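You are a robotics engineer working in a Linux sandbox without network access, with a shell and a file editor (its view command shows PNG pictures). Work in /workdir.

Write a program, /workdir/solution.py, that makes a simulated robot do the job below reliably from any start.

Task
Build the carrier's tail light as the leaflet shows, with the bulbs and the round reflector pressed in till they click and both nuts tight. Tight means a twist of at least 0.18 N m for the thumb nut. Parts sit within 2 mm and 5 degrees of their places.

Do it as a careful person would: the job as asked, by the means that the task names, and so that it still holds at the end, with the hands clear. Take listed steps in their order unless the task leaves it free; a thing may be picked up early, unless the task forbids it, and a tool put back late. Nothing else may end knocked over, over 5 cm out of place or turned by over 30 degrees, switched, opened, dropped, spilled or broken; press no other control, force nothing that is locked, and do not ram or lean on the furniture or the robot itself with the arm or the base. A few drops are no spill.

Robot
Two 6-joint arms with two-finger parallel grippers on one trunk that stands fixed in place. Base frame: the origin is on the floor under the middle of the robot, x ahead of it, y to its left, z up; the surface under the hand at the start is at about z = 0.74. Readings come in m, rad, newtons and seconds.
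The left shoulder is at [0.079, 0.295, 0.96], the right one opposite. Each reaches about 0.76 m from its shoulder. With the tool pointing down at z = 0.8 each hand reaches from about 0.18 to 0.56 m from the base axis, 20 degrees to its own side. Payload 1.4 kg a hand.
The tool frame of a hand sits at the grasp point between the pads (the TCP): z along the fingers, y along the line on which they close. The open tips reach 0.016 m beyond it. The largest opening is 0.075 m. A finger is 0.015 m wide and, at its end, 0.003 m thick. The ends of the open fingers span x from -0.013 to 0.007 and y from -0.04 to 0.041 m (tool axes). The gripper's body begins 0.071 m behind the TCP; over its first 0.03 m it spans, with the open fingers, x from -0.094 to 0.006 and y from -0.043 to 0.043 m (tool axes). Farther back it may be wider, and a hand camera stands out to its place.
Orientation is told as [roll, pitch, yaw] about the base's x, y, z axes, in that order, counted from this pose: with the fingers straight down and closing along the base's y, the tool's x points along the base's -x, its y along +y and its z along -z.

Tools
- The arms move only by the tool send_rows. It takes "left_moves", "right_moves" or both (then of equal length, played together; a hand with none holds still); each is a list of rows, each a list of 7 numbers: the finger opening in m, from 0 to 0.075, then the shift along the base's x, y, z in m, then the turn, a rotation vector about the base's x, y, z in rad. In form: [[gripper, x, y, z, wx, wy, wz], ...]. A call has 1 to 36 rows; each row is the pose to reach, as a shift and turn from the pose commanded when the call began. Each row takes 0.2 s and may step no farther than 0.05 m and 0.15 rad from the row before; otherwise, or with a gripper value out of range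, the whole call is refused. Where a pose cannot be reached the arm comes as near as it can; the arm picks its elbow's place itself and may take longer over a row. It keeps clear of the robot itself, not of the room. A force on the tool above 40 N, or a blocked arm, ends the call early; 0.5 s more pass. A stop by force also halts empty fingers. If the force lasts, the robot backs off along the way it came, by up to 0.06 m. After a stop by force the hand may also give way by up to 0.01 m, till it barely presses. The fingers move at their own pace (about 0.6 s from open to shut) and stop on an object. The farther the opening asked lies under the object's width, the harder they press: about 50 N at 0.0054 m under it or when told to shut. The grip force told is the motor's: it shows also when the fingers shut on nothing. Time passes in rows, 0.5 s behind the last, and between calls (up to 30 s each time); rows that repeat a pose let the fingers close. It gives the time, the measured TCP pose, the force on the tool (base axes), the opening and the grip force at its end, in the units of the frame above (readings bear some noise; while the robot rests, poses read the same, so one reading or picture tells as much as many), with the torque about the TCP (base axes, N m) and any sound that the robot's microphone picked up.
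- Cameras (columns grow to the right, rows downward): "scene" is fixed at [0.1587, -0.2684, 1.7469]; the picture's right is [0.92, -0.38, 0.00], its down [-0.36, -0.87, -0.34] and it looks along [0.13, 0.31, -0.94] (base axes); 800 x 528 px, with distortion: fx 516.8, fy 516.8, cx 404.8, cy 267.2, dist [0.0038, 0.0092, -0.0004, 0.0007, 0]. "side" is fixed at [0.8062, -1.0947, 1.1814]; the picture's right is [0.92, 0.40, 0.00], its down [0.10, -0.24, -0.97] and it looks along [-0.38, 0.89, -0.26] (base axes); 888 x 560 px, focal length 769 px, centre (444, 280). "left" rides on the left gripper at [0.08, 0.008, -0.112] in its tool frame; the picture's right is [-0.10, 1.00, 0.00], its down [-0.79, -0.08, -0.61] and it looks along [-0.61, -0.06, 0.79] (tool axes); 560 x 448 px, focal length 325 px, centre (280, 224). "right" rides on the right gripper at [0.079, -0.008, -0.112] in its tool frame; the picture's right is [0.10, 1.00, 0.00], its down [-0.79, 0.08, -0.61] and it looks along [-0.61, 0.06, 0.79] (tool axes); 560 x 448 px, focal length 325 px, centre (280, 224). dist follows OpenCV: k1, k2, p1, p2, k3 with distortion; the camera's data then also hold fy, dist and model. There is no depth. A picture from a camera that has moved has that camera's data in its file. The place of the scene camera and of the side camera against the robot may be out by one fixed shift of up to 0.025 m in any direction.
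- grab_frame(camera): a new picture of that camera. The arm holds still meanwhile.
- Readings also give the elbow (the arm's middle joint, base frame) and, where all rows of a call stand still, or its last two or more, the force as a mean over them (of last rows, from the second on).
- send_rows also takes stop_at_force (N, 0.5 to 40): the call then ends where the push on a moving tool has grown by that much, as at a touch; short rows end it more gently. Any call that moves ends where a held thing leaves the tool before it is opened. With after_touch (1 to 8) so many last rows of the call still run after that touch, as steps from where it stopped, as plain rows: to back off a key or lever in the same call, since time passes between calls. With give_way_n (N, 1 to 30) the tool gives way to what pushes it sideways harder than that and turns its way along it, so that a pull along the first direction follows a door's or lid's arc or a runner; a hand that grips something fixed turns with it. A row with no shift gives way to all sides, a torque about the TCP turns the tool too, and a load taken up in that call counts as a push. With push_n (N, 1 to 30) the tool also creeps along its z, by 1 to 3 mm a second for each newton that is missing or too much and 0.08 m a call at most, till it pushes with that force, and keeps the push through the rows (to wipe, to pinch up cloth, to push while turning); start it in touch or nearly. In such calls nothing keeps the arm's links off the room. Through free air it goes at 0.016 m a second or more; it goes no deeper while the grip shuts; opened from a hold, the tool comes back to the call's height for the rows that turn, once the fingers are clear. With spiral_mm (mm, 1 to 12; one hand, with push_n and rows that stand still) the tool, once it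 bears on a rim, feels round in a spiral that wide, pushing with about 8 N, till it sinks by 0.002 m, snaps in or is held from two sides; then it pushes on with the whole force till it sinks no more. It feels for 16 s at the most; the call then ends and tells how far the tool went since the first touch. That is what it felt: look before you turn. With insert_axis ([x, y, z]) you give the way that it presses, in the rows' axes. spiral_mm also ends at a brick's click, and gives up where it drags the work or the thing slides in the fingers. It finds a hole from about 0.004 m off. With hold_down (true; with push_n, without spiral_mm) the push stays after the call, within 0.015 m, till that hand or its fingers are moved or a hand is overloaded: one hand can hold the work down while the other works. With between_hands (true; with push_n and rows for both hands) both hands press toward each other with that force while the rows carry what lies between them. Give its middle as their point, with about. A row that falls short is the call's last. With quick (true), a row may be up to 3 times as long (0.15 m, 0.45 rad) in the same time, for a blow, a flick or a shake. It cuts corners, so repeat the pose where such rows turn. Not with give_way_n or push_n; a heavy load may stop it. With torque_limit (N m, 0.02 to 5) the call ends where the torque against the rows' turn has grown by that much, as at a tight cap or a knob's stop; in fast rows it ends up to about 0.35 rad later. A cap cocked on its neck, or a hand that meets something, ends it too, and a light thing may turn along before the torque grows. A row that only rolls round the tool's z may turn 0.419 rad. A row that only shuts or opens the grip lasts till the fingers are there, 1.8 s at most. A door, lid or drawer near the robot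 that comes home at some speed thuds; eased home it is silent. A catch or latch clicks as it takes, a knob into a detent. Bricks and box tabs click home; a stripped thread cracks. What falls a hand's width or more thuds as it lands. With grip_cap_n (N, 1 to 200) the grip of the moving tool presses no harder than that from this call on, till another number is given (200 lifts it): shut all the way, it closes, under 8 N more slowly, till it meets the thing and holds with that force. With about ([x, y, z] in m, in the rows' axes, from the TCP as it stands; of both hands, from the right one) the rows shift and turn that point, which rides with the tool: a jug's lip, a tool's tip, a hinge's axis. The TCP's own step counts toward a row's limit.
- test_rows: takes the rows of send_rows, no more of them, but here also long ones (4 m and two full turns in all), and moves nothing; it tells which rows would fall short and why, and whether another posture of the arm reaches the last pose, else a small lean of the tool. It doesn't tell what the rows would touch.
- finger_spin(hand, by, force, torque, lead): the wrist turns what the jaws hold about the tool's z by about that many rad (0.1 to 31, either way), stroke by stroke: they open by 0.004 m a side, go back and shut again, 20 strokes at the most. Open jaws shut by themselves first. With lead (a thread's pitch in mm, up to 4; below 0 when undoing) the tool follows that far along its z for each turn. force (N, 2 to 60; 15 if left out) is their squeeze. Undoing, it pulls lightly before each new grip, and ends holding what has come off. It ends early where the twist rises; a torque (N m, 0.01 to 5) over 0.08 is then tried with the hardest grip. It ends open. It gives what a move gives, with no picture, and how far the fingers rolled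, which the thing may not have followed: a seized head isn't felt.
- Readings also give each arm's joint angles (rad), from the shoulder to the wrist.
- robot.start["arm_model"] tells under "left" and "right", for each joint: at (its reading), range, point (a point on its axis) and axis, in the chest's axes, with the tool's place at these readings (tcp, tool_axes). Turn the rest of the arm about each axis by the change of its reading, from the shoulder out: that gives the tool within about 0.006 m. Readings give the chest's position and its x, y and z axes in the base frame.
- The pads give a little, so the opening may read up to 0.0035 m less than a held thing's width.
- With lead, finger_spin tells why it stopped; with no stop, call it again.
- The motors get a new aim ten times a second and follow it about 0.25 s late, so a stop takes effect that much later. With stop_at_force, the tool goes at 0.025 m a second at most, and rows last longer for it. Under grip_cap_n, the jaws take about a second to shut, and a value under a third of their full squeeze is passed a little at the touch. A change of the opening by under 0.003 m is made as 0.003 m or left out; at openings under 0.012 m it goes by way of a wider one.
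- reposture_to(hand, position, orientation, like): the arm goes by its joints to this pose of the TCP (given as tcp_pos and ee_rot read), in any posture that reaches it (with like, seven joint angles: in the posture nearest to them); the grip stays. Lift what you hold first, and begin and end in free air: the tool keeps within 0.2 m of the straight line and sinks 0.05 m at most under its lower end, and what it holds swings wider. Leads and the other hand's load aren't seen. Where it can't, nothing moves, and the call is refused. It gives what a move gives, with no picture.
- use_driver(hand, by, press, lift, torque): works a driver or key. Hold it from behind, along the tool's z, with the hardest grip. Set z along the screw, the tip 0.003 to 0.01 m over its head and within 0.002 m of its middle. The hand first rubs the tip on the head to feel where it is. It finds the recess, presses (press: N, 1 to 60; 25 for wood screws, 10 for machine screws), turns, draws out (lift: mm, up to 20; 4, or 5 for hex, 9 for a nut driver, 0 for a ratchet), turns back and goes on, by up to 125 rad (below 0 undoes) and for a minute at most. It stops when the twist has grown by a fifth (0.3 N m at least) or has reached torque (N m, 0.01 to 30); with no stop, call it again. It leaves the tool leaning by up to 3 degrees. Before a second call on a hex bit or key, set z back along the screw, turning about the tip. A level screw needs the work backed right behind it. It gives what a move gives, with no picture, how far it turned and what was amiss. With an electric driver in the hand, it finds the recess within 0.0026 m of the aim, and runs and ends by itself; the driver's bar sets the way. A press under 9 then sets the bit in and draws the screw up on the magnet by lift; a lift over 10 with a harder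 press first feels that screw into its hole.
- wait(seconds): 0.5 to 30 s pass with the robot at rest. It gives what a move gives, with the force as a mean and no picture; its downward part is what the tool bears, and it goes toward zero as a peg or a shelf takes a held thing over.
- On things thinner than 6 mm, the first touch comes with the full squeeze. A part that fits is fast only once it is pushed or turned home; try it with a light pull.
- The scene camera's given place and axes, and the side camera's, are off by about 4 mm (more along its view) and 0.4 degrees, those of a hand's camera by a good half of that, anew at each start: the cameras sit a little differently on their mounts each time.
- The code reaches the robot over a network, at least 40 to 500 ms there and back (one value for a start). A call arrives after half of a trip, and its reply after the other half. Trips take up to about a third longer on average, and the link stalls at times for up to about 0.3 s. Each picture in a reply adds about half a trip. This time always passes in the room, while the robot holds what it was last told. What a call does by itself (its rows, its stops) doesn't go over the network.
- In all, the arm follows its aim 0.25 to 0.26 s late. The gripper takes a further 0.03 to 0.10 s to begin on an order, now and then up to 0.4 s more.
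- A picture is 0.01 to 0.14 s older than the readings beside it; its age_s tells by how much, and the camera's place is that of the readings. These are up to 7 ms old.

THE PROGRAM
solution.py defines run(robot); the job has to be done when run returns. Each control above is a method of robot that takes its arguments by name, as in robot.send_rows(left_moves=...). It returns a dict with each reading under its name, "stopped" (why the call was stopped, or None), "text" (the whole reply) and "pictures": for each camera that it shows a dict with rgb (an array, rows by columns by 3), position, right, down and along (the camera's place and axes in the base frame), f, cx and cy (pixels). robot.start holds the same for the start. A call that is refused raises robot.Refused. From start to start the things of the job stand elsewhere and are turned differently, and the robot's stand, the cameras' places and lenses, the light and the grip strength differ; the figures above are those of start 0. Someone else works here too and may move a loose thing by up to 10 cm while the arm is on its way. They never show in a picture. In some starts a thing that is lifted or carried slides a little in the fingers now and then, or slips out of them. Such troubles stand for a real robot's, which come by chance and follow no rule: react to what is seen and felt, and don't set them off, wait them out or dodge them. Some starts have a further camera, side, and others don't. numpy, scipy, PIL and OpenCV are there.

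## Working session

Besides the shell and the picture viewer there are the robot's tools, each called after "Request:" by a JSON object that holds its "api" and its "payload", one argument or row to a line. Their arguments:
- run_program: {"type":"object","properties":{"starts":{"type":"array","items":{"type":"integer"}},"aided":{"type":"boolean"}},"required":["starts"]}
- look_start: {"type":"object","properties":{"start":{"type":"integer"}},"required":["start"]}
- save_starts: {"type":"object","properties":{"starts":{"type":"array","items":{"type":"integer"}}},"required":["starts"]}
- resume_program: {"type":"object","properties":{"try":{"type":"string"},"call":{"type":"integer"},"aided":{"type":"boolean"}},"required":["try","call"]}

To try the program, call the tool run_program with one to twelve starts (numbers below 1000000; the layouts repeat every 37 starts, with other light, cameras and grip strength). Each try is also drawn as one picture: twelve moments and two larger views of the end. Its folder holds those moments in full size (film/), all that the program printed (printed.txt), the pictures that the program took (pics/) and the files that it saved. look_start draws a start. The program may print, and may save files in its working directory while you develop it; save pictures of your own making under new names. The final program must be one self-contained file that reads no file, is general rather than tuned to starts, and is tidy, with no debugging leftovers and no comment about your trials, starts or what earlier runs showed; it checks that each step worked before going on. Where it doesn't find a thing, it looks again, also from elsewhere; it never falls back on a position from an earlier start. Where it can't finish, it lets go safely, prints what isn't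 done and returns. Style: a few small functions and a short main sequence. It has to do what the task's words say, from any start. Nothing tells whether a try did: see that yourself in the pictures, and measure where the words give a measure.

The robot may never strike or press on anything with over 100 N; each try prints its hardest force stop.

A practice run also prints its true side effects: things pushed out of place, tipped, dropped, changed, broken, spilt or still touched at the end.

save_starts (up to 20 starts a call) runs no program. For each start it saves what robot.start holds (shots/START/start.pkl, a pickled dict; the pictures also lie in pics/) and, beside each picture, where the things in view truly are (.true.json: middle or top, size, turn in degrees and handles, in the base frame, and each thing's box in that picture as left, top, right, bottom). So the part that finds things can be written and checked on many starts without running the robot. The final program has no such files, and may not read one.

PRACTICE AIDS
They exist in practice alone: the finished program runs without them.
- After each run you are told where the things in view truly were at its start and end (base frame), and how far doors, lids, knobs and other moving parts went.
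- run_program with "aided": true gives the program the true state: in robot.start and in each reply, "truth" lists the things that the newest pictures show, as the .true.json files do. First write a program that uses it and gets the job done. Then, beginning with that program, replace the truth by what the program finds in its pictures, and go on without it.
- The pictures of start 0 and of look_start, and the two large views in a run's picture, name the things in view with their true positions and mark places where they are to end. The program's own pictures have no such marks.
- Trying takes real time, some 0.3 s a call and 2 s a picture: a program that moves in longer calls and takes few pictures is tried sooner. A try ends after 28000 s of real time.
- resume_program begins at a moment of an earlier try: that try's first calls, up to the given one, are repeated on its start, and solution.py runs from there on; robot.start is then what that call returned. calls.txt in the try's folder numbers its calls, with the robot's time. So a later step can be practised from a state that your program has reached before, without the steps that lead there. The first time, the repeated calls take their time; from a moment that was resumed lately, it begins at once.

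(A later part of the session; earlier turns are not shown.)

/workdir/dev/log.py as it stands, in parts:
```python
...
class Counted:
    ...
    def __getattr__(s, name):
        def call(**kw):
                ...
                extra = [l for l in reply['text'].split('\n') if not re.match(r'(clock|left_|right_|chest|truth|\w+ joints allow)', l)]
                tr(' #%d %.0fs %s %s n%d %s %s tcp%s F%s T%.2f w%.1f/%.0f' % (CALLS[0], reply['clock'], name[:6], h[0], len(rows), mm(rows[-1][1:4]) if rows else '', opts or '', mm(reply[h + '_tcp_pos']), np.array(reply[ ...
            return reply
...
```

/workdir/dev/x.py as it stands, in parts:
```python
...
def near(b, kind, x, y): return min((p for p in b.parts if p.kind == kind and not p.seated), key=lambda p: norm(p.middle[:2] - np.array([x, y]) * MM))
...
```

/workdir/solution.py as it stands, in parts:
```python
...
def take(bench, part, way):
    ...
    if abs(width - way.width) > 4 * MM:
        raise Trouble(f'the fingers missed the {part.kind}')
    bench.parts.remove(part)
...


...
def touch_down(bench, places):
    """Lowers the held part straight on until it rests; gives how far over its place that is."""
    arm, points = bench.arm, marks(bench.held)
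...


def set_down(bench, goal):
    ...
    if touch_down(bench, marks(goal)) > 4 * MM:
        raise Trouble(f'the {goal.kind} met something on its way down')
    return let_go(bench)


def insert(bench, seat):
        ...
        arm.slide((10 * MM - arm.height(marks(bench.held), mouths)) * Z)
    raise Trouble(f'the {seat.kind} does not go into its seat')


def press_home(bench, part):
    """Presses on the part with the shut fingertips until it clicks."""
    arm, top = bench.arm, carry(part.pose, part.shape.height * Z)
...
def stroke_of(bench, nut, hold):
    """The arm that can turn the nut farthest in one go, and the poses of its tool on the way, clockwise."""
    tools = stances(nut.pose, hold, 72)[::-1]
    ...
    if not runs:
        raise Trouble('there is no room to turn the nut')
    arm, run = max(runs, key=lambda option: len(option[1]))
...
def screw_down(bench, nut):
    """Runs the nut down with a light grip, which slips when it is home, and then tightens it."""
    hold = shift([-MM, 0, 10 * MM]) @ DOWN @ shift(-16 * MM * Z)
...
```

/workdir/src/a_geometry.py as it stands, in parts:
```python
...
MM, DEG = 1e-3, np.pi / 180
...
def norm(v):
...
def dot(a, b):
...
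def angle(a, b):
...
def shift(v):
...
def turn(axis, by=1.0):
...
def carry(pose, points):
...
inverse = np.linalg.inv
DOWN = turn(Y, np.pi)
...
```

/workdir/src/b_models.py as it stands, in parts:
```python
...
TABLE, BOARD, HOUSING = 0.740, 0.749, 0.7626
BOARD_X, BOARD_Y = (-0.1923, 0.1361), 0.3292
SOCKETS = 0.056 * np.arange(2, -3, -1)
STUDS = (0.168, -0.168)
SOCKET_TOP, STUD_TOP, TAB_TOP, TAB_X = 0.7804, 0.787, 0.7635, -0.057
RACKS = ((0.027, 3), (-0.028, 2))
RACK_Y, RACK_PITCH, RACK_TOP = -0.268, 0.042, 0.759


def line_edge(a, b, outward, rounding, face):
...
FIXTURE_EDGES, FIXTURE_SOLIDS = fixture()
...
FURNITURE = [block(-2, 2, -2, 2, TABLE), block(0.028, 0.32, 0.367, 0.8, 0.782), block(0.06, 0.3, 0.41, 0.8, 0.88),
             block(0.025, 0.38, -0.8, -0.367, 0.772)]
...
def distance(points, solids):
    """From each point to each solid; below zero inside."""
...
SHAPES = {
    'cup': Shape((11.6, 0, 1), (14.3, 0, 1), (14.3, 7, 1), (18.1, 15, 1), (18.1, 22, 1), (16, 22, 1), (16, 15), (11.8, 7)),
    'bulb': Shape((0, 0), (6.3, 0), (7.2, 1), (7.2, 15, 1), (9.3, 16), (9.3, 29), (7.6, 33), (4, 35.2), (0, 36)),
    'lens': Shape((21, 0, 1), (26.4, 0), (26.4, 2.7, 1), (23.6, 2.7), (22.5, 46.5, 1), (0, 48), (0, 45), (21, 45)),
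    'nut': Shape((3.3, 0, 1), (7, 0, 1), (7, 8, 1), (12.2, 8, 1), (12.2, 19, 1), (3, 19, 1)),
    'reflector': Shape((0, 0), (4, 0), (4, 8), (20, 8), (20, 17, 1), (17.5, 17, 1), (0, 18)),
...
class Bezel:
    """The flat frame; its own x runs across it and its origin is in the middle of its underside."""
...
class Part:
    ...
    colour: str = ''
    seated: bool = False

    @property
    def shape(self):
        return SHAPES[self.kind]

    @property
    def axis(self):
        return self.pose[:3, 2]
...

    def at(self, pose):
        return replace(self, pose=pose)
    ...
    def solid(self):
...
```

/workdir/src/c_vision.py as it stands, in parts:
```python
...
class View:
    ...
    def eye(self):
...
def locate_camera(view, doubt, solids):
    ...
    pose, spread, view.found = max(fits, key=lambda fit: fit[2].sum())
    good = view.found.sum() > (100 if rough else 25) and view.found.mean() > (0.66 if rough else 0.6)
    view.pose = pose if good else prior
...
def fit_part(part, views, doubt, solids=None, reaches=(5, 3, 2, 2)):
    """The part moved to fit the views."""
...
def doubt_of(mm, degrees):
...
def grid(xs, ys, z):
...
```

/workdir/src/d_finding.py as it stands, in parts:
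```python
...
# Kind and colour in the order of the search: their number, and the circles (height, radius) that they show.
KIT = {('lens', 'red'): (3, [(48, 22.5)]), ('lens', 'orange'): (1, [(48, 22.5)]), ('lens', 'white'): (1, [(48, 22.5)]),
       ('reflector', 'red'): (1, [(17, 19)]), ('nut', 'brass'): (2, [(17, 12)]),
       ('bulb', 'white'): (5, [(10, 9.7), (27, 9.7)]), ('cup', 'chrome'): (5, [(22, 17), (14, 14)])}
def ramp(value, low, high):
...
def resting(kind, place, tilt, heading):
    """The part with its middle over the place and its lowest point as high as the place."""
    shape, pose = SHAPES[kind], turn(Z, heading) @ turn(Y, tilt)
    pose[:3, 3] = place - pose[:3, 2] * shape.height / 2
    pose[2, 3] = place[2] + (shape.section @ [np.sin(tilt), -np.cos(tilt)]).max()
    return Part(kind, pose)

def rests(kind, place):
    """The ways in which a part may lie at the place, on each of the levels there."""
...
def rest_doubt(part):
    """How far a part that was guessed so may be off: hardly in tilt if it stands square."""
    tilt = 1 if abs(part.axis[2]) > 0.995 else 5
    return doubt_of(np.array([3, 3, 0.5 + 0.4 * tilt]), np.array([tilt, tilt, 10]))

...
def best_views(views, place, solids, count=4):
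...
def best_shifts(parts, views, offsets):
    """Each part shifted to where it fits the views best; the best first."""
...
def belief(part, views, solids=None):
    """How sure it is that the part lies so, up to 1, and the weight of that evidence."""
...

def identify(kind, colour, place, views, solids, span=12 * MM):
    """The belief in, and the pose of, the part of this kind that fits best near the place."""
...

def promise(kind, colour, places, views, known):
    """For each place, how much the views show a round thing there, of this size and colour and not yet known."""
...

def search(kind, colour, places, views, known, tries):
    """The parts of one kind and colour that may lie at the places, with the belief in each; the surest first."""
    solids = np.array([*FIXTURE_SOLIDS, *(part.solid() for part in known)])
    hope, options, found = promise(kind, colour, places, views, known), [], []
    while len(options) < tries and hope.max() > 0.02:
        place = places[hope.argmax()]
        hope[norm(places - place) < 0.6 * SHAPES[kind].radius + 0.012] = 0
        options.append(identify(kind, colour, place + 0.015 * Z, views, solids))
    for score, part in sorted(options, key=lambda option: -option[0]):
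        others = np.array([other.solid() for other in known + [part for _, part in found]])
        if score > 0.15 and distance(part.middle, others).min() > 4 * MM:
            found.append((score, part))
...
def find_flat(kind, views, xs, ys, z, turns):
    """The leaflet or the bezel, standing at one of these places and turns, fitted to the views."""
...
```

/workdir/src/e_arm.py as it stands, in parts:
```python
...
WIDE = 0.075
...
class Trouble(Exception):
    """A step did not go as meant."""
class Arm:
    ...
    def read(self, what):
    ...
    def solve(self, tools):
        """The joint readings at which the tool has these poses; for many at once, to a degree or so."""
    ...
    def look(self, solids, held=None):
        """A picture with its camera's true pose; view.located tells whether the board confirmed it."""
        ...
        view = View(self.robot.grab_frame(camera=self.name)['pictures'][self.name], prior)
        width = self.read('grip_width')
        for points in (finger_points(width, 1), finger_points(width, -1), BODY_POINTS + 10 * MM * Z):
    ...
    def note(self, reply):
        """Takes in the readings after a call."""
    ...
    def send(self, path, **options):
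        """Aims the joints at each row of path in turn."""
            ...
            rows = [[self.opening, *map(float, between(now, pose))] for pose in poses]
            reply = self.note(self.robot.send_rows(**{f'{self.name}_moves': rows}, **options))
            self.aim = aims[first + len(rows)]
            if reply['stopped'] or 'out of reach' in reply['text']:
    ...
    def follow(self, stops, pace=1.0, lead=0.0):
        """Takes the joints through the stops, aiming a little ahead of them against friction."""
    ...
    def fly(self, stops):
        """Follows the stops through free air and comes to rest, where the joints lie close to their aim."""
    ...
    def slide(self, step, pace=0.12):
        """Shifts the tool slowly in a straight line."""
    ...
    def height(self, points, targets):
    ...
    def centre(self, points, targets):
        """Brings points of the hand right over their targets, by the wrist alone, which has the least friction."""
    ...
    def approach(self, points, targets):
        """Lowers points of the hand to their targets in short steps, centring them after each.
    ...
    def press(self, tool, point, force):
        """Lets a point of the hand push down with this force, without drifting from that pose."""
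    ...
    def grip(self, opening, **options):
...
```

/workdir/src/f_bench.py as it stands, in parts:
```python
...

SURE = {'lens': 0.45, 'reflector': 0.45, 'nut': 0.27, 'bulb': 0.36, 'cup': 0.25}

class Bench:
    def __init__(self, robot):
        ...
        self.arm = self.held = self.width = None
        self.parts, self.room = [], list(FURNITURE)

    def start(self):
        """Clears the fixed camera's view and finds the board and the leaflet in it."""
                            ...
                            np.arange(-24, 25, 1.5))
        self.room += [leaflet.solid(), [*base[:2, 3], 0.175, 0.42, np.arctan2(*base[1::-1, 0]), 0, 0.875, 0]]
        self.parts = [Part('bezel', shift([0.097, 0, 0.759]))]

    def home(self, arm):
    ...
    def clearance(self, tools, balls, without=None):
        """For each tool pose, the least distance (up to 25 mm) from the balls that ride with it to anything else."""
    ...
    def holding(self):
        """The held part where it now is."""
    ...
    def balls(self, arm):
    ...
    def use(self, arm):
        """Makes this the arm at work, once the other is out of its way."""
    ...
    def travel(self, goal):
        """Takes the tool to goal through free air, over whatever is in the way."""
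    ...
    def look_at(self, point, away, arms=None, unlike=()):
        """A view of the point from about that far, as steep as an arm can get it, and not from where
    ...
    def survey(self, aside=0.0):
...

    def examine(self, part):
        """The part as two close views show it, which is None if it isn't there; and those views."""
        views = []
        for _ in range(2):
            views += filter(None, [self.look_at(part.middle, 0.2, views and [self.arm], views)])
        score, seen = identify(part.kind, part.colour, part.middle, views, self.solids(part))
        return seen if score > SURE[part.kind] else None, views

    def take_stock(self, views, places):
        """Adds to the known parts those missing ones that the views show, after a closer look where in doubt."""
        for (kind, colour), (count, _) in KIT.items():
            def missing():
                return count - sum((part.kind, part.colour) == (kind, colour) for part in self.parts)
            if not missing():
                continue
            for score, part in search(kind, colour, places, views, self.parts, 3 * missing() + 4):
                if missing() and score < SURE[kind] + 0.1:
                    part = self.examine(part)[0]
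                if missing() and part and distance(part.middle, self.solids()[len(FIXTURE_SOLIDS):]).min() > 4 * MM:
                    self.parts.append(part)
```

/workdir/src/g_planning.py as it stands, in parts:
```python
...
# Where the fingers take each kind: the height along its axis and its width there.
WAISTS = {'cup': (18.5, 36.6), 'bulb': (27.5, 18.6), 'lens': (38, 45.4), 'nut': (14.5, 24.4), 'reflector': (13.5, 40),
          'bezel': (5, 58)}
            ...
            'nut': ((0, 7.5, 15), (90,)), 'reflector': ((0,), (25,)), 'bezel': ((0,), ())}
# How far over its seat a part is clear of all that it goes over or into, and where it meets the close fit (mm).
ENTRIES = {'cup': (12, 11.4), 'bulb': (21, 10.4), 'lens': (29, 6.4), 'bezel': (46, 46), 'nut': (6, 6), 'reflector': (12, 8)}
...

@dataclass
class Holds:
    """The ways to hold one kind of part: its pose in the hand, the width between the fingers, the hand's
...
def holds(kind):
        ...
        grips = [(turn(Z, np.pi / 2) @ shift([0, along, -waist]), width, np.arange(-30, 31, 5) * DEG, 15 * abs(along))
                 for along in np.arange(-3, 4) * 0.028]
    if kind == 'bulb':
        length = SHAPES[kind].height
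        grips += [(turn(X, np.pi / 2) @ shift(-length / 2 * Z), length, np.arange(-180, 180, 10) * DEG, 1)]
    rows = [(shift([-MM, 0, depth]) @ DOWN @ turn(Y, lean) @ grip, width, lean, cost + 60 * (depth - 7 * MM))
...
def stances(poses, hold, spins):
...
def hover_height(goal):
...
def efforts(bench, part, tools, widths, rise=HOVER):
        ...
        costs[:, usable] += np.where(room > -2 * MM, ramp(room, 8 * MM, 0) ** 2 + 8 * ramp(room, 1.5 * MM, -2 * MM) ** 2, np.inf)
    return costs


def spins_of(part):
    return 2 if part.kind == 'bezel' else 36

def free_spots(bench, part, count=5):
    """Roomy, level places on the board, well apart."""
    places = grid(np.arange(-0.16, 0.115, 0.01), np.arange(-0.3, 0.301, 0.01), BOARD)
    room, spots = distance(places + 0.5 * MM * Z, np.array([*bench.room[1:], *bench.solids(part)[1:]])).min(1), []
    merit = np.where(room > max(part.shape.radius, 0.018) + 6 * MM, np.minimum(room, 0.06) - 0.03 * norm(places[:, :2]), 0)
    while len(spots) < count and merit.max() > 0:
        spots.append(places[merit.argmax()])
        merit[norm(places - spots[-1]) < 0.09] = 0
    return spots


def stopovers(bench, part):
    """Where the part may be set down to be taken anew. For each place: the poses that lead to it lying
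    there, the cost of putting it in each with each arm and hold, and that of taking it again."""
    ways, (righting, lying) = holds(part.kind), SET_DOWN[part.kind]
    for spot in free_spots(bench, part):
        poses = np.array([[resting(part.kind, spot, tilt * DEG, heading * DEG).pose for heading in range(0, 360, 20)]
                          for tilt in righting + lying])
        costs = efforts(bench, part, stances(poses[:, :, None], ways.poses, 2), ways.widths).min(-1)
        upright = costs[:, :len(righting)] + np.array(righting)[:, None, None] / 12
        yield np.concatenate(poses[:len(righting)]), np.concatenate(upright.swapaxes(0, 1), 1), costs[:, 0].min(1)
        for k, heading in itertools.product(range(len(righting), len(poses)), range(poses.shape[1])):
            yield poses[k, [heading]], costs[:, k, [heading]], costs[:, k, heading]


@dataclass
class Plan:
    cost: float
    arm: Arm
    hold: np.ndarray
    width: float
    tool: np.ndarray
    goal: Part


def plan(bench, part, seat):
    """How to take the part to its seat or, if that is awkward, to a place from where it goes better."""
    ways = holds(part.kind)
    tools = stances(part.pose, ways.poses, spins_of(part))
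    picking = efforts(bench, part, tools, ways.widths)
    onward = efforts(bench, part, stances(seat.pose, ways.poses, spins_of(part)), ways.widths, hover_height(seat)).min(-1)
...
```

View /workdir/runs/025_start0/film.png

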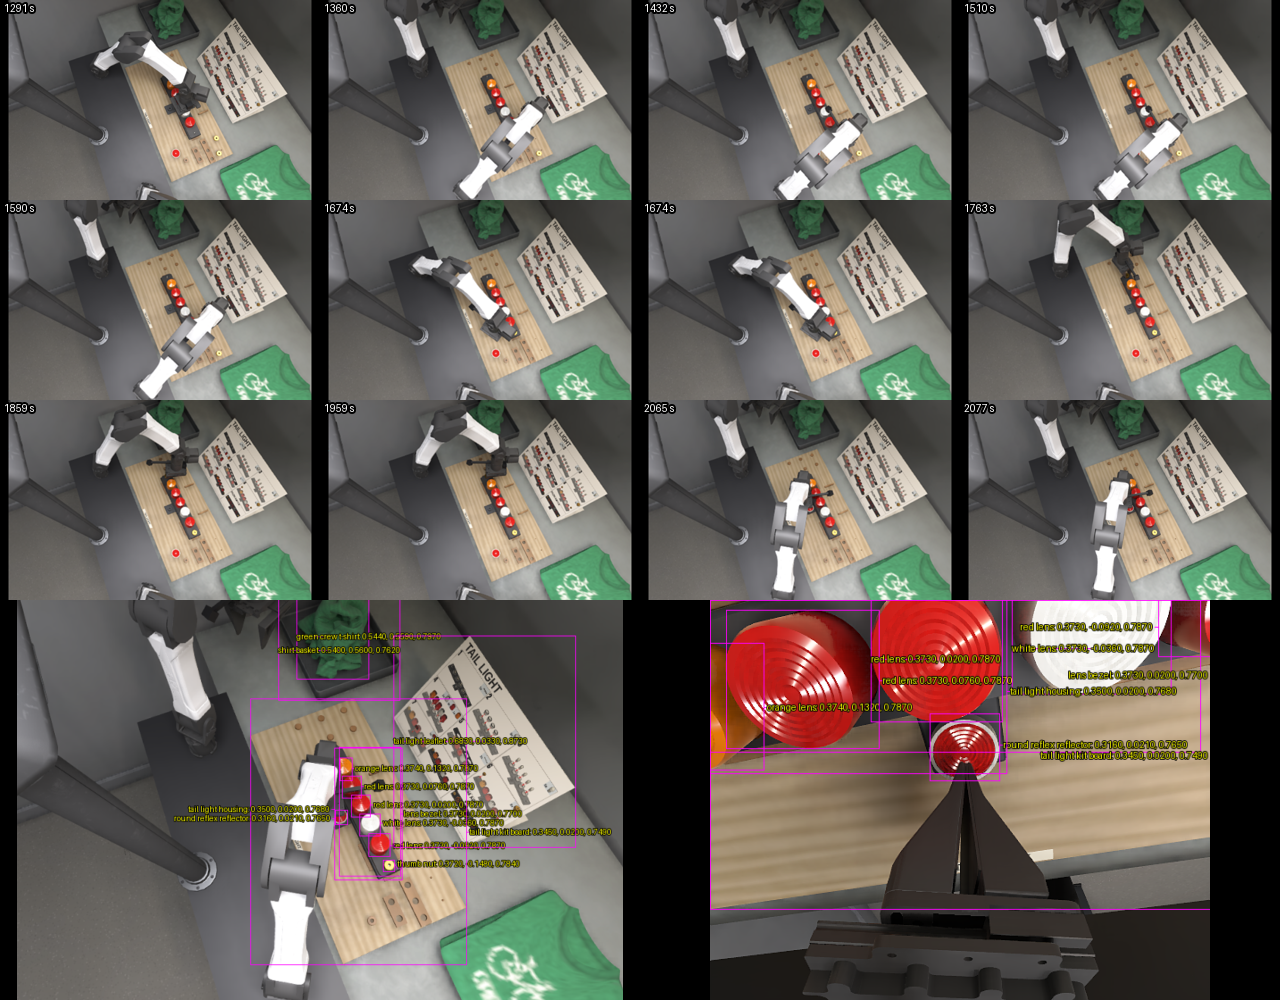

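```bash
cd /workdir && ./py - <<'E'
def edit(p, *pairs):
    s=open(p).read()
    for a,b in pairs:
        assert a in s, (p,a)
        s=s.replace(a,b,1)
    open(p,'w').write(s)
def cut(p,a,b,new):
    s=open(p).read(); i=s.index(a); j=s.index(b,i) if b else len(s); open(p,'w').write(s[:i]+new+s[j:])

edit('src/b_models.py',("""    seated: bool = False

""","""    seated: bool = False
    mishaps: int = 0

"""),("""    def at(self, pose):""",'''    @property
    def marks(self):
        """The points of its foot that have to come over their places."""
        return carry(self.pose, np.outer([1, -1], SOCKETS[0] * Y) if self.kind == 'bezel' else 0 * X)

    def at(self, pose):'''),
("RACK_Y, RACK_PITCH, RACK_TOP = -0.268, 0.042, 0.759\n","RACK_Y, RACK_PITCH, RACK_TOP = -0.268, 0.042, 0.759\nBEZEL_REST = np.array([0.097, 0, 0.759])\n"))

edit('src/c_vision.py',("good = view.found.sum() > (100 if rough else 25) and view.found.mean() > (0.66 if rough else 0.6)",
 "found, share = view.found.sum(), view.found.mean() if len(view.found) else 0\n    good = found > 100 and share > 0.66 if rough else found > 25 and share > 0.6 or found > 120 and share > 0.48"))

edit('src/d_finding.py',
("""    shape, pose = SHAPES[kind], turn(Z, heading) @ turn(Y, tilt)
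""","""    shape, pose = SHAPES[kind], turn(Z, heading) @ turn(Y, tilt)
    if kind == 'bezel':
        return Part(kind, shift(place) @ pose)
"""),
("    return doubt_of(np.array([3, 3, 0.5 + 0.4 * tilt]), np.array([tilt, tilt, 10]))","    return doubt_of(np.array([3, 3, 0.5 + 0.4 * tilt]), np.array([tilt, tilt, 10]))"))
cut('src/d_finding.py','def identify(','def promise(','''def identify(part, views, solids, span=12 * MM):
    """The belief in, and the pose of, the part as it fits best near where it is thought to be."""
    steps = np.arange(-span, span + MM, 2 * MM)
    if part.kind == 'bezel':
        guesses = [part.at(part.pose @ spin) for spin in turn(Z, np.arange(-4, 5) * DEG)]
    else:
        views, solids = best_views(views, part.middle, solids), solids[distance(part.middle, solids) < 0.09]
        guesses = [part, *(part.at(rest.pose) for rest in rests(part.kind, part.middle))]
    if not views:
        return 0, part
    guesses = [part, *best_shifts(guesses, views, grid(steps, steps, 0))[:6]]
    parts = [fit_part(guess, views, rest_doubt(guess), solids, (4, 3, 2, 2)) for guess in guesses]
    best = max(parts, key=lambda option: belief(option, views, solids)[1])
    return belief(best, views, solids)[0], best


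''')
edit('src/d_finding.py',("options.append(identify(kind, colour, place + 0.015 * Z, views, solids))","options.append(identify(replace(resting(kind, place, 0, 0), colour=colour), views, solids))"),
("others = np.array([other.solid() for other in known + [part for _, part in found]])\n        if score > 0.15 and distance(part.middle, others).min() > 4 * MM:",
 "if score > 0.15 and apart(part, known + [other for _, other in found]):"),
("def search(",'''def apart(part, others):
    return all(distance(part.middle, np.array([other.solid()]))[0] > 4 * MM for other in others)


def search('''))

edit('src/f_bench.py',("'cup': 0.25}","'cup': 0.25, 'bezel': 0.4}"),
("self.parts, self.room = [], list(FURNITURE)","self.parts, self.room, self.snags = [], list(FURNITURE), []"),
("        self.parts = [Part('bezel', shift([0.097, 0, 0.759]))]\n","        self.parts = [Part('bezel', shift(BEZEL_REST))]\n"))
cut('src/f_bench.py','    def examine(',None,'''    def examine(self, part):
        """Whether two close views show the part about there. If so, its pose is put right."""
        views = []
        for point in part.marks[[0, -1]] + part.middle - part.pose[:3, 3]:
            views += filter(None, [self.look_at(point, 0.2, views and [self.arm], views)])
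        score, seen = identify(part, views, self.solids(part))
        if score > SURE[part.kind]:
            part.pose = seen.pose
        return score > SURE[part.kind]

    def missing(self, kind, colour):
        return KIT[kind, colour][0] - sum((part.kind, part.colour) == (kind, colour) for part in self.parts)

    def take_stock(self, views, places):
        """Adds to the known parts those missing ones that the views show, after a closer look where in doubt."""
        for sort in filter(lambda sort: self.missing(*sort), KIT):
            for score, part in search(*sort, places, views, self.parts, 3 * self.missing(*sort) + 4):
                if self.missing(*sort) and (score > SURE[part.kind] + 0.1 or self.examine(part)) and apart(part, self.parts):
                    self.parts.append(part)

    def find_missing(self, near=None):
        """Looks for the parts whose places aren't known: round a place, if one is given, and then all over."""
        if near is not None:
            views = [self.look_at(np.r_[near[:2], BOARD] + 0.06 * aside, 0.3) for aside in (X, Y, -X, -Y)]
            places = self.places()
            self.take_stock(list(filter(None, views)), places[norm((places - near)[:, :2]) < 0.15])
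        for aside in (0, 0.035):
            if any(self.missing(*sort) for sort in KIT):
                self.take_stock(self.survey(aside), self.places())
''')
edit('src/d_finding.py',("KIT = {('lens', 'red')","KIT = {('bezel', ''): (1, []),\n       ('lens', 'red')"),
("""    solids = np.array([*FIXTURE_SOLIDS, *(part.solid() for part in known)])
""","""    solids = np.array([*FIXTURE_SOLIDS, *(part.solid() for part in known)])
    if kind == 'bezel':
        xs, ys = np.arange(-0.17, 0.24, 0.004), np.arange(-0.14, 0.14, 0.004)
        guesses = [find_flat(kind, best_views(views, places.mean(0), solids), xs, ys, z, np.arange(-40, 41, 2))
                   for z in (BOARD, BEZEL_REST[2])]
        return [max((identify(guess, views, solids) for guess in guesses), key=lambda option: option[0])]
"""))

cut('src/g_planning.py',"# How far over its seat","@dataclass\nclass Holds",'''# How far over its seat a part is clear of all that it goes over or into, where it meets the close fit,
# and where it rests until it is pressed or screwed home (mm).
ENTRIES = {'cup': (12, 11.4, 0), 'bulb': (22, 11.4, 1), 'lens': (29, 6, 0), 'bezel': (46, 45, 0), 'nut': (12, 12, 6),
           'reflector': (12, 8, 1)}
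HOVER, GAP = 30 * MM, 2.5 * MM


''')
edit('src/g_planning.py',("""                 for along in np.arange(-3, 4) * 0.028]
""","""                 for along in np.arange(-3, 4) * 0.028]
        grips += [(shift([0, web, -waist]), 11 * MM, np.arange(-45, 46, 5) * DEG, 1 + 15 * abs(web))
                  for web in (SOCKETS[1:] + SOCKETS[:-1]) / 2]
"""),
("""    return costs


def spins_of""","""    for snag in bench.snags:
        costs += 3 * (norm(tools[..., :3, 3] - snag[:3, 3]) < 0.05) * ramp(dot(tools[..., :3, 0], snag[:3, 0]), 0.8, 0.95)
    return costs


def spins_of"""))
cut('src/g_planning.py','def free_spots(',None,'''def free_spots(bench, part, count=5):
    """Roomy, level places on the board, well apart."""
    long, spots = part.kind == 'bezel', []
    places = grid(np.arange(-0.16, 0.115, 0.01), np.arange(-0.3, 0.301, 0.01), BOARD)
    places = places[abs(places[:, 1]) < BOARD_Y - 0.19 * long]
    spine = places[:, None] + np.outer(np.linspace(-0.16, 0.16, 9) if long else 0, Y) + 0.5 * MM * Z
    room = distance(spine, np.array([*bench.room[1:], *bench.solids(part)[1:]])).min((1, 2))
    need = Bezel.width / 2 if long else max(part.shape.radius, 0.018)
    merit = np.where(room > need + 6 * MM, np.minimum(room, 0.06) - 0.03 * norm(places[:, :2]), 0)
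    while len(spots) < count and merit.max() > 0:
        spots.append(places[merit.argmax()])
        merit[norm(places - spots[-1]) < 0.09] = 0
    return spots


def lay_downs(part, spot):
    """The poses in which the part may be let go at the spot, by tilt and heading."""
    headings = [0] if part.kind == 'bezel' else np.arange(0, 360, 20) * DEG
    return np.array([[resting(part.kind, spot, tilt * DEG, heading).pose for heading in headings]
                     for tilt in sum(SET_DOWN[part.kind], ())])


def stopovers(bench, part):
    """Where the part may be set down to be taken anew. For each way of lying there: the poses that lead
    to it, the cost of putting it in each with each arm and hold, and that of taking it again."""
    ways, righting = holds(part.kind), SET_DOWN[part.kind][0]
    for spot in free_spots(bench, part):
        poses = lay_downs(part, spot)
        costs = efforts(bench, part, stances(poses[:, :, None], ways.poses, 2), ways.widths).min(-1)
        upright = costs[:, :len(righting)] + np.array(righting)[:, None, None] / 12
        yield np.concatenate(poses[:len(righting)]), np.concatenate(upright.swapaxes(0, 1), 1), costs[:, 0].min(1)
        for k, heading in itertools.product(range(len(righting), len(poses)), range(poses.shape[1])):
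            yield poses[k, [heading]], costs[:, k, [heading]], costs[:, k, heading]


@dataclass
class Plan:
    cost: float
    arm: Arm
    hold: np.ndarray
    width: float
    tool: np.ndarray
    goal: Part


def picking(bench, part):
    """For each arm and hold, the cost of taking the part and the best pose of the tool for it."""
    ways = holds(part.kind)
    tools = stances(part.pose, ways.poses, spins_of(part))
    costs = efforts(bench, part, tools, ways.widths)
    return costs.min(-1) + ways.costs, tools[np.arange(len(tools)), costs.argmin(-1)]


def seating(bench, part, seat):
    """For each arm and hold, the cost of putting the part into the seat."""
    ways = holds(part.kind)
    costs = efforts(bench, part, stances(seat.pose, ways.poses, spins_of(part)), ways.widths, hover_height(seat)).min(-1)
    square = ways.leans ** 2 * {'nut': 20, 'bulb': 6}.get(part.kind, 3)
    return costs + square + np.where(ways.widths == ways.widths[0], 0, np.inf)


def plan(bench, part, seats):
    """How to take the part to one of the seats or, if that is awkward, to a place from where it goes
    better. With no seats: how to take it out of the way."""
    ways, (taking, tools) = holds(part.kind), picking(bench, part)
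    onward, goals = np.full(taking.shape, np.inf), np.full(taking.shape, part)
    for seat in seats:
        costs = seating(bench, part, seat)
        goals[costs < onward], onward = seat, np.minimum(costs, onward)
    stops = list(stopovers(bench, part)) if (taking + onward).min() > 2.5 else []
    for poses, putting, retaking in stops * 3:
        by_stop = putting.min(1) + 1.5 + (retaking + ways.costs + (onward if seats else 0)).min()
        for side, k in np.argwhere(by_stop < onward):
            onward[side, k], goals[side, k] = by_stop[side, k], part.at(poses[putting[side, :, k].argmin()])
    side, k = np.unravel_index((taking + onward).argmin(), onward.shape)
    return Plan((taking + onward)[side, k], bench.arms[side], ways.poses[k], ways.widths[k], tools[side, k], goals[side, k])
''')
edit('src/e_arm.py',("""            reply = self.note(self.robot.send_rows(**{f'{self.name}_moves': rows}, **options))
""","""            reply = self.note(self.robot.send_rows(**{f'{self.name}_moves': rows}, **options))
"""))
E
cat > src/h_skills.py <<'E'
from g_planning import *


# ------------------------------------------------------------------ taking, setting down and seating a part

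GRIPS = {'cup': 20, 'bulb': 25, 'lens': 20, 'nut': 25, 'reflector': 25, 'bezel': 200}
PADS, TIPS = 12 * MM * Z, 16 * MM * Z
NUT_OPENING, ENOUGH_TWIST = 32.5 * MM, 0.28


def opening_at(bench, tool, width, part=None):
    return min(width + 2 * GAP + np.clip(room_at(bench, tool[None], width, part)[0], -1.5 * MM, 9 * MM), WIDE)


def in_hand(bench, mm, degrees):
    """Looks where the held part sits between the fingers, in whose plane it may have shifted and turned."""
    view, solids = bench.look(), bench.solids()
    axes, held = np.kron(np.eye(2), view.tool[:3, :3]), replace(bench.held, colour='')

    def fitted(guess, mm, degrees):
        doubt = axes @ doubt_of(np.array([mm, 0.5, mm]), np.array([0.6, degrees, 1])) @ axes.T
        part = fit_part(guess, [view], doubt, solids)
        return belief(part, [view], solids)[0], part

    turned = view.tool @ shift(PADS) @ turn(Y, np.arange(-24, 25, 4) * DEG) @ shift(-PADS) @ held.pose
    steps = np.arange(-9, 10, 1.5) * MM
    guesses = best_shifts([held.at(pose) for pose in turned], [view], grid(steps, steps, 0) @ view.tool[:3, [0, 2, 1]].T)
    kept = fitted(held.at(view.tool @ held.pose), mm, degrees)
    slid = max((fitted(guess, 2, 3) for guess in guesses[:3]), key=lambda option: option[0])
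    bench.held.pose = inverse(view.tool) @ (slid if slid[0] > kept[0] + 0.12 else kept)[1].pose
    return view, kept, slid


def take(bench, part, way):
    arm = way.arm
    bench.use(arm)
    arm.opening = opening = opening_at(bench, way.tool, way.width, part)
    bench.travel(shift(HOVER * Z) @ way.tool)
    view, solids = bench.look(), bench.solids(part)
    seen = fit_part(part, [view], doubt_of(np.array([1.5, 1.5, 0.3]), 0.7), solids)
    if belief(replace(seen, colour=''), [view], solids)[0] < 0.4 * SURE[part.kind]:
        raise Trouble(f'the {part.kind} is not where it was')
    if arm.approach(PADS, carry(way.tool, PADS) + seen.middle - part.middle) > 3 * MM:
        raise Trouble(f'the fingers met something over the {part.kind}')
    if abs(arm.grip(0, grip_cap_n=GRIPS[part.kind]) - way.width) > 4 * MM:
        arm.grip(opening)
        raise Trouble(f'the fingers missed the {part.kind}')
    bench.parts.remove(part)
    bench.held, bench.width = seen.at(inverse(arm.tool()) @ seen.pose), way.width
    bench.held.pose[1, 3] -= carry(bench.held.pose @ inverse(way.hold), PADS)[0, 1]
    arm.slide(HOVER * Z, 0.3)
    in_hand(bench, 1, 2)


def carrying(bench, poses, rise):
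    """The poses of the tool that put the held part in each of these poses, and how awkward they are."""
    arm, tools = bench.arm, stances(poses, bench.held.pose, spins_of(bench.held))
    costs = efforts(bench, bench.held, tools, np.full(len(poses), bench.width), rise)[bench.arms.index(arm)]
    if not np.isfinite(costs).any():
        raise Trouble(f'the {bench.held.kind} sits wrong in the hand')
    return tools, costs + 0.1 * abs(arm.solve(tools) - arm.q).max(-1)


def hover(bench, goal):
    """Carries the held part to just over the goal, set as it is to lie there. Gives the places for its marks."""
    for _ in range(3):
        tools, costs = carrying(bench, goal.pose[None], hover_height(goal))
        bench.travel(shift(hover_height(goal) * Z) @ tools[0, costs.argmin()])
        in_hand(bench, 1, 2)
        if angle(bench.holding().axis, goal.axis) < 2.5 * DEG:
            break
    return goal.marks[norm(goal.marks - bench.holding().marks[0]).argsort()]


def let_go(bench):
    bench.parts.append(bench.holding())
    bench.held = None
    bench.arm.grip(opening_at(bench, bench.arm.tool(), bench.width, bench.parts[-1]))
    bench.arm.slide(HOVER * Z, 0.3)


def touch_down(bench, places):
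    """Lowers the held part straight on until it rests; gives how far over its place that is."""
    arm, marks = bench.arm, bench.held.marks
    arm.slide(-(arm.height(marks, places) + 3 * MM) * Z)
    return arm.height(marks, places)


def set_down(bench, goal):
    places = hover(bench, goal)
    bench.arm.approach(bench.held.marks, places + 4 * MM * Z)
    if touch_down(bench, places) > 5 * MM:
        raise Trouble(f'the {goal.kind} met something on its way down')
    let_go(bench)


def put_aside(bench):
    """Sets the held part down wherever that goes best."""
    poses = np.reshape([lay_downs(bench.held, spot)[:, ::2] for spot in free_spots(bench, bench.held)], (-1, 4, 4))
    costs = carrying(bench, poses, HOVER)[1].min(1) + 1 - poses[:, 2, 2]
    set_down(bench, bench.held.at(poses[costs.argmin()]))


def insert(bench, seat):
    """Lowers the held part into its seat, aiming a little aside if it catches on the rim."""
    arm, places, (_, mouth, rest) = bench.arm, hover(bench, seat), np.outer(ENTRIES[seat.kind], MM * Z)
    for aside in (0 * X, 0 * X, X, -X, Y, -Y):
        arm.approach(bench.held.marks, places + mouth + 5 * MM * Z)
        in_hand(bench, 0.3, 0.5)
        arm.centre(bench.held.marks, places + 1.2 * MM * aside)
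        if touch_down(bench, places + rest) < 3 * MM:
            return let_go(bench)
        arm.slide((10 * MM - arm.height(bench.held.marks, places + mouth)) * Z)
    raise Trouble(f'the {seat.kind} does not go into its seat')


# ------------------------------------------------------------------ making a seated part fast

def press_home(bench, part):
    """Presses on the part with the shut fingertips until it clicks."""
    top, leans = carry(part.pose, part.shape.height * Z), np.arange(-20, 21, 5) * DEG
    tools = stances(shift(top[0]), shift(TIPS) @ DOWN @ turn(Y, leans), 36)
    costs = efforts(bench, part, tools, 0 * leans) + 6 * leans[:, None] ** 2
    side, *best = np.unravel_index(costs.argmin(), costs.shape)
    arm, tool = bench.arms[side], tools[tuple(best)]
    bench.use(arm)
    arm.opening, arm.sounds = 0.0, []
    bench.travel(shift(15 * MM * Z) @ tool)
    bench.look()
    arm.approach(TIPS, top + 4 * MM * Z)
    tool = shift((top - carry(arm.tool(), TIPS))[0]) @ arm.tool()
    for force in (4, 10, 16, 22, 28, 34):
        if not any('snap' in sound for sound in arm.sounds):
            arm.press(tool, TIPS, force)
    arm.press(tool, TIPS, 0)
    arm.slide(HOVER * Z, 0.3)
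    if not any('snap' in sound for sound in arm.sounds):
        raise Trouble(f'the {part.kind} did not click')


def stroke_of(bench, nut, seat):
    """The arm that can turn the nut farthest in one go, and the poses of its tool on the way, clockwise."""
    tools = stances(seat.pose, shift([-MM, 0, 10 * MM]) @ DOWN @ shift(-16 * MM * Z), 72)[::-1]
    costs = efforts(bench, nut, tools[:, None], np.full(72, NUT_OPENING - 2 * GAP), 15 * MM)[..., 0]
    runs = [(arm, list(run)) for arm, cost in zip(bench.arms, costs)
            for usable, run in itertools.groupby(np.arange(144) % 72, lambda k: cost[k] < 2) if usable]
    arm, run = max(runs, key=lambda option: len(option[1]), default=(None, []))
    if len(run) < 6:
        raise Trouble('there is no room to turn the nut')
    return arm, tools[run]


def tighten(arm, tools):
    """Turns slowly with the hardest grip. Gives the twist that was held over two steps."""
    arm.grip(0, grip_cap_n=200)
    lead, twists = arm.aim - arm.solve(tools[0]), [0, 0]
    for tool in tools[1:14]:
        arm.send([arm.solve(tool) + lead])
        twists.append(arm.read('ft_torque')[2])
        if min(twists[-2:]) > 1.2 * ENOUGH_TWIST:
            break
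    arm.grip(NUT_OPENING)
    return np.minimum(twists[1:], twists[:-1]).max()


def screw_down(bench, nut, seat):
    """Runs the nut down with a light grip, which slips when it is home, and then tightens it."""
    arm, tools = stroke_of(bench, nut, seat)
    bench.use(arm)
    arm.opening = NUT_OPENING
    bench.travel(shift(HOVER * Z) @ tools[0])
    bench.look()
    arm.approach(PADS, carry(tools[0], PADS))
    turns = max(nut.pose[2, 3] - seat.pose[2, 3], 0) / THREAD_PITCH + 1.5
    for _ in range(int(turns * 72 / (len(tools) - 1))):
        arm.grip(0, grip_cap_n=12)
        arm.follow([arm.solve(tool) for tool in tools[1:]])
        arm.grip(NUT_OPENING)
        arm.fly([arm.solve(tool) for tool in tools[::-1]])
    arm.approach(PADS, carry(tools[0], PADS))
    twist = tighten(arm, tools)
    arm.slide(HOVER * Z, 0.3)
    if not bench.examine(nut) or nut.pose[2, 3] > seat.pose[2, 3] + 1.8 * MM or twist < ENOUGH_TWIST:
        raise Trouble('the nut is not tight yet')
    print(f'nut tightened with {twist:.2f} N m')
E
sed -i 's/^STUDS = (0.168, -0.168)$/STUDS, THREAD_PITCH = (0.168, -0.168), 0.001/' src/b_models.py
cat > src/i_job.py <<'E'
from h_skills import *


# ------------------------------------------------------------------ the job

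def leaflet_steps():
    """The seats that each step of the leaflet fills."""
    def seats(kind, colours, z, ys=SOCKETS, x=0):
        return [Part(kind, shift([x, y, z]), colour, seated=True) for y, colour in zip(ys, colours)]

    return [seats('cup', ['chrome'] * 5, 0.769), seats('bulb', ['white'] * 5, 0.769),
            seats('lens', ['orange', 'red', 'red', 'white', 'red'], 0.763), seats('bezel', [''], 0.766, [0]),
            seats('nut', ['brass'] * 2, 0.775, STUDS), seats('reflector', ['red'], 0.756, [0], TAB_X)]


def seats_for(part, seats):
    return [seat for seat in seats if (seat.kind, seat.colour) == (part.kind, part.colour)]


def sits_in(part, seat):
    """Whether the part is in the seat, though it may not be pressed or screwed home yet."""
    misses = part.marks[:, None] - seat.marks
    return (norm(misses[..., :2]).min(1).max() < 3 * MM and angle(part.axis, Z) < 8 * DEG
            and misses[..., 2].max() < (ENTRIES[part.kind][2] + 3.5) * MM)


def next_part(bench, seats):
    """The part to go on with: one that has just reached a seat, or else the easiest to take."""
    def loose():
        return [part for part in bench.parts if not part.seated and seats_for(part, seats)]

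    def effort(part):
        if any(norm(part.middle - seat.middle) < 0.015 for seat in seats):
            return -1
        return min(picking(bench, part)[0].min(), 10) + 3 * (1 - part.axis[2]) + 4 * part.mishaps

    if not loose():
        bench.find_missing()
    if not loose():
        raise Trouble(f'no {seats[0].kind} is to be found')
    return min(loose(), key=effort)


def move_on(bench, part, seats):
    """Brings the part to a seat or nearer to one; where others hem it in, one of those is moved first."""
    way = plan(bench, part, seats_for(part, seats))
    others = [other for other in bench.parts if other is not part and not other.seated and other.kind != 'bezel']
    for other in sorted(others, key=lambda other: norm(other.middle - part.middle))[:3]:
        if way.cost > 14 and norm(other.middle - part.middle) < 0.12 and bench.examine(other):
            way, part = min((way, part), (plan(bench, other, []), other), key=lambda option: option[0].cost)
    if np.isinf(way.cost):
        raise Trouble(f'the {part.kind} is out of reach')
    take(bench, part, way)
    (insert if way.goal.seated else set_down)(bench, way.goal)


def advance(bench, part, seats):
    """Looks how the part lies and does what it needs next."""
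    if not bench.examine(part):
        bench.parts.remove(part)
        return bench.find_missing(part.middle)
    seat = next((seat for seat in seats_for(part, seats) if sits_in(part, seat)), None)
    if not seat:
        return move_on(bench, part, seats)
    if part.kind == 'nut':
        screw_down(bench, part, seat)
    elif part.kind in ('bulb', 'reflector'):
        press_home(bench, part)
    part.pose, part.seated = seat.pose, True
    seats.remove(seat)


def free_hand(bench):
    """After a mishap: puts down what the hand still holds, or looks for what it has lost, and lifts it clear."""
    arm, lost = bench.arm, None
    if bench.held and arm.grip(0) < bench.width / 2:
        lost, bench.held = bench.holding(), None
    elif not bench.held and not arm.opening and arm.read('grip_width') > 5 * MM:
        arm.grip(arm.read('grip_width') + 2 * GAP)
    if bench.clearance(arm.tool()[None], bench.balls(arm))[0] < 12 * MM:
        arm.slide(HOVER * Z, 0.3)
    if bench.held:
        in_hand(bench, 2, 3)
        put_aside(bench)
    if lost:
        bench.find_missing(lost.middle)


def fill(bench, seats):
    """Does one step of the leaflet, and strikes each seat off the list when it is done."""
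    mishaps, upset = 0, False
    for _ in range(14 * len(seats) + 6):
        part = None
        try:
            if upset:
                free_hand(bench)
            part, upset = next_part(bench, seats), False
            advance(bench, part, seats)
        except (Trouble, bench.robot.Refused) as trouble:
            print(f'trying again: {trouble}')
            mishaps, upset = mishaps + 1, True
            bench.snags = [*bench.snags, bench.arm.tool()][-4:] if part and part.mishaps else []
            for item in filter(None, (part, bench.held)):
                item.mishaps += 1
        if not seats or mishaps > 12:
            break
    bench.snags = []


def withdraw(bench):
    """Leaves nothing in the hands, and the hands clear of the work."""
    try:
        free_hand(bench)
    except (Trouble, bench.robot.Refused):
        if bench.held:
            touch_down(bench, bench.holding().marks * [1, 1, 0] + BOARD * Z)
            let_go(bench)
    bench.use(None)


def run(robot):
    bench, steps = Bench(robot), leaflet_steps()
    try:
        bench.start()
        bench.find_missing()
        for seats in steps:
            fill(bench, seats)
            if seats:
                break
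        withdraw(bench)
    except (Trouble, robot.Refused) as trouble:
        print(f'stopping: {trouble}')
    undone = [seat.kind for seats in steps for seat in seats]
    print('not done: ' + ', '.join(undone) if undone else 'the tail light is built')
E
cat tmp/r1.py
```

```text
from dv import *
class Fake:
    def __init__(s,n): s.start=load(n%37)
def fake_bench(s):
    L=log(RUNS[s]); b=Bench(Fake(s)); P=[Part(*p) for p in pickle.load(open(f'tmp/parts{s}.pkl','rb'))]; base=L['base']
    for a in b.arms:
        a.base=base; e=[v['errors'] for v in L['views'] if v['arm']==a.name][-1]; a.errors[:len(e)]=e
    b.room+=[P[1].solid(),[*base[:2, 3], 0.165, 0.42, np.arctan2(*base[1::-1, 0]), 0, 0.875, 0]]; T=true_parts(s)
    b.parts=[p for p in P if p.kind in('bezel','nut','reflector') or p.kind!='leaflet' and min(norm(t['at']-p.middle) for t in T if t['kind']==p.kind)<.005]
    return b
def lean(h): return np.arctan2(h[0,2],-h[2,2])/DEG
SEATS=[('cup',0,y,.769) for y in SOCKETS]+[('bulb',0,y,.769) for y in SOCKETS]+[('lens',0,y,.7626) for y in SOCKETS]+[('bezel',0,0,.7655)]+[('nut',0,y,.775) for y in STUDS]+[('reflector',TAB_X,0,.7555)]
if sys.argv[0].endswith('r1.py'):
  for s in map(int,sys.argv[1:]):
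    b=fake_bench(s); o=''; t=time.time()
    for kind,*at in SEATS:
        seat=Part(kind,shift(at),seated=True); c=[p for p in b.parts if p.kind==kind and not p.seated]
        if not c: continue
        p=min(c,key=lambda p:norm(p.middle-seat.middle)); o+=' '+kind[:2]+'%d:'%(angle(p.axis,Z)/DEG)
        for k in range(4):
            pl=plan(b,p,seat); o+='%s%s(%.1f)'%(pl.arm.name[0],'E' if abs(pl.hold[1,2])>.5 else round(lean(pl.hold)),pl.cost)+('' if pl.goal.seated else '>%d'%round(angle(pl.goal.axis,Z)/DEG))
            if not np.isfinite(pl.cost): b.parts.remove(p); break
            p.pose=pl.goal.pose
            if pl.goal.seated: p.seated=True; break
            if p.axis[2]>.95: p.pose=resting(kind,p.middle*[1,1,0]+BOARD*Z,0,0).pose
    print(s,'%.0fs'%(time.time()-t),o)
```

```bash
cd /workdir && ./py - <<'E'
p='src/h_skills.py'; s=open(p).read()
s=s.replace("carry(bench.held.pose @ inverse(way.hold), PADS)[0, 1]","carry(bench.held.pose @ inverse(part.pose) @ way.tool, PADS)[0, 1]")
open(p,'w').write(s)
p='tmp/r1.py'; s=open(p).read()
s=s.replace("0.165, 0.42","0.175, 0.42")
s=s[:s.index("SEATS=")]+'''if sys.argv[0].endswith('r1.py'):
  for s in map(int,sys.argv[1:]):
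    b=fake_bench(s); o=''; t=time.time()
    for p in b.parts:
        if p.kind=='bezel': p.colour=''
    for seats in leaflet_steps():
      o+=' |'+seats[0].kind[:3]
      for _ in range(25):
        if not [p for p in b.parts if not p.seated and seats_for(p,seats)]: break
        p=next_part(b,seats); pl=plan(b,p,seats_for(p,seats))
        o+=' %d:%s%s(%.1f)'%(angle(p.axis,Z)/DEG,pl.arm.name[0],'E' if pl.width!=holds(p.kind).widths[0] else round(lean(pl.hold)),pl.cost)+('' if pl.goal.seated else '>%d'%round(angle(pl.goal.axis,Z)/DEG))
        if not np.isfinite(pl.cost): o+='!!%s'%(p.middle*1e3).round(); b.parts.remove(p); continue
        p.pose=pl.goal.pose
        if pl.goal.seated:
            p.seated=True; seats.remove(pl.goal)
            if p.kind=='nut': a,T=stroke_of(b,p,pl.goal); o+='[%s%d]'%(a.name[0],len(T))
        elif p.axis[2]>.95: p.pose=resting(p.kind,p.middle*[1,1,0]+BOARD*Z,0,0).pose
    print(s,'%.0fs'%(time.time()-t),o,flush=True)
'''
open(p,'w').write(s)
E
(./py tmp/r1.py 0 6 13 20 27 33 > tmp/o1.txt 2>&1 & ./py tmp/r1.py 1 19 26 29 34 36 > tmp/o2.txt 2>&1; wait); cat tmp/o1.txt tmp/o2.txt | sed -E 's/ 0:[lr]-?[0-9]+\([01]\.[0-9]\)( |$)/ . /g; s/ 0:[lr]-?[0-9]+\([01]\.[0-9]\)( |$)/ . /g'
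```

```text
0 18s  |cup . . . 22:l-25(0.6) |bul . . 88:r110(6.5)>90 89:r-55(4.0)>5 . 89:r-60(6.5)>10 . |len . . . 12:l0(0.1) 13:r0(0.1) |bez . |nut 0:r0(0.2)[r23] 0:r0(1.9)>0 0:l0(0.2)[l25] |ref . 
6 22s  |cup . . . . 0:l-45(3.2)>0 . |bul . 87:l55(4.3)>5 . 88:l50(3.9)>0 . 90:r-90(7.8)>90 89:r-55(4.9)>0 0:l10(2.5) 90:r90(10.8)>90 89:l-55(5.2)>0 0:r10(2.8) |len . . . . . |bez 0:l30(inf)>0!![ 97.   0. 764.] |nut 0:r-40(2.2)>0 0:l0(0.2)[l19] 0:l180(inf)>0!![ 232. -227.  750.] |ref 24:r10(0.8)
13 27s  |cup . . . 0:l-45(2.1) 73:l-35(1.3) |bul 87:l50(3.9)>5 . 88:r90(5.5)>90 86:r40(3.7)>0 . 89:r-55(3.4)>0 . 89:r-105(6.1)>90 89:r-55(3.6)>0 . 88:r-125(7.2)>90 89:r-55(3.7)>0 . |len . . . . . |bez 0:l25(2.3) |nut 0:r0(0.4)[r23] 61:r-90(4.4)>90 89:r-50(2.4)>0 0:l0(0.2)[l26] |ref . 
20 26s  |cup . . . . . |bul 89:r-110(6.2)>90 88:l55(4.4)>10 . 89:l-50(3.7)>0 . 87:r-120(6.6)>90 89:r-55(3.5)>0 . 91:rE(7.3)>90 89:r-50(3.7)>0 . |len . . . . . |bez . |nut 0:r0(0.3)[r23] 0:r-45(2.7)>0 0:l0(0.2)[l27] |ref . 
27 24s  |cup . . . 20:l-25(0.7) 20:l-20(0.6) |bul . 90:r-90(5.5)>90 89:r-50(3.4)>0 . 89:r55(4.6)>10 . 90:r55(6.0)>10 . 103:r-65(4.2)>10 . |len . . . . 15:r0(0.1) |bez . |nut 0:r0(0.2)[r26] 0:r-10(2.4)>0 0:l0(0.2)[l23] |ref . 
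33 15s  |cup . . . . 21:l-35(1.3) |bul . . 89:l50(3.3)>0 . 89:r-55(3.3)>0 . 84:r-60(4.1)>5 . |len . . . . . |bez 0:r25(2.4) |nut 0:r0(0.3)[r26] 179:l180(inf)>180!![ 174. -244.  749.] |ref 24:r-15(0.7)
1 27s  |cup . . . . 27:l0(0.2) |bul . 91:r-60(4.1)>10 . 88:r100(6.2)>90 89:l50(3.9)>0 . 90:r55(5.1)>10 . 89:r-130(9.6)>90 89:r-60(3.9)>5 . |len . . . . . |bez . |nut 0:r0(0.2)[r24] 0:r-5(2.0)>0 0:l0(0.2)[l25] |ref . 
19 14s  |cup . . 71:l-30(1.1) |bul . 90:r-55(2.8)>0 . 90:r60(4.6)>10 . 90:r50(4.1)>0 . |len . . . . . |bez 0:r25(2.5) |nut 0:r0(0.3)[r27] 88:r-115(4.6)>90 89:r-50(2.4)>0 0:l0(0.2)[l24] |ref 18:r-15(0.7)
26 12s  |cup . . . 21:l0(0.2) |bul . 86:l50(3.5)>0 . 92:r45(5.4)>5 . 88:r50(9.4)>10 . |len . . . . 12:l-30(1.2) |bez 0:lE(15.8)>0 0:l0(2.7) |nut 0:r-30(2.1)>0 0:l0(0.2)[l27] 0:r-35(2.4)>0 0:r0(0.4)[r8] |ref 17:r20(1.0)
29 25s  |cup . . 14:l5(0.3) 0:l-45(6.1)>0 . |bul 88:l60(3.8)>10 . 79:r50(4.5)>10 . 89:r90(5.9)>90 89:r-55(3.5)>0 . 85:r-125(6.6)>90 89:l-55(3.4)>0 . 88:r55(6.0)>10 . |len . . . . . |bez 0:l25(3.1) |nut 0:r0(0.4)[r24] 0:r-35(2.1)>0 0:l0(0.2)[l25] |ref 24:r5(0.5)
34 30s  |cup . . . 25:l0(0.2) 75:l-35(1.3) |bul 88:r-55(3.6)>0 . 89:r-55(4.1)>0 . 90:r80(6.1)>90 89:r-55(3.4)>0 . 89:r90(7.7)>90 89:r-55(3.5)>0 . 88:r80(10.3)>90 89:r-55(3.5)>0 . |len . . . . . |bez 0:r25(2.3) |nut 0:r-40(2.3)>0 0:r0(0.2)[r26] 1:r-25(2.5)>0 0:l0(0.2)[l24] |ref . 
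36 32s  |cup . . . . 20:l-35(1.2) |bul 89:r45(4.3)>5 . 90:r-50(4.3)>0 . 89:r-115(6.6)>90 89:r-55(3.7)>0 . 88:rE(7.6)>90 89:r-55(4.0)>5 . 89:rE(7.6)>90 89:r-55(4.0)>5 . |len . . . . . |bez . |nut 0:r0(0.3)[r24] 89:r-110(5.0)>90 89:l-50(2.9)>0 0:l0(0.3)[l26] |ref 24:r20(0.9)
```

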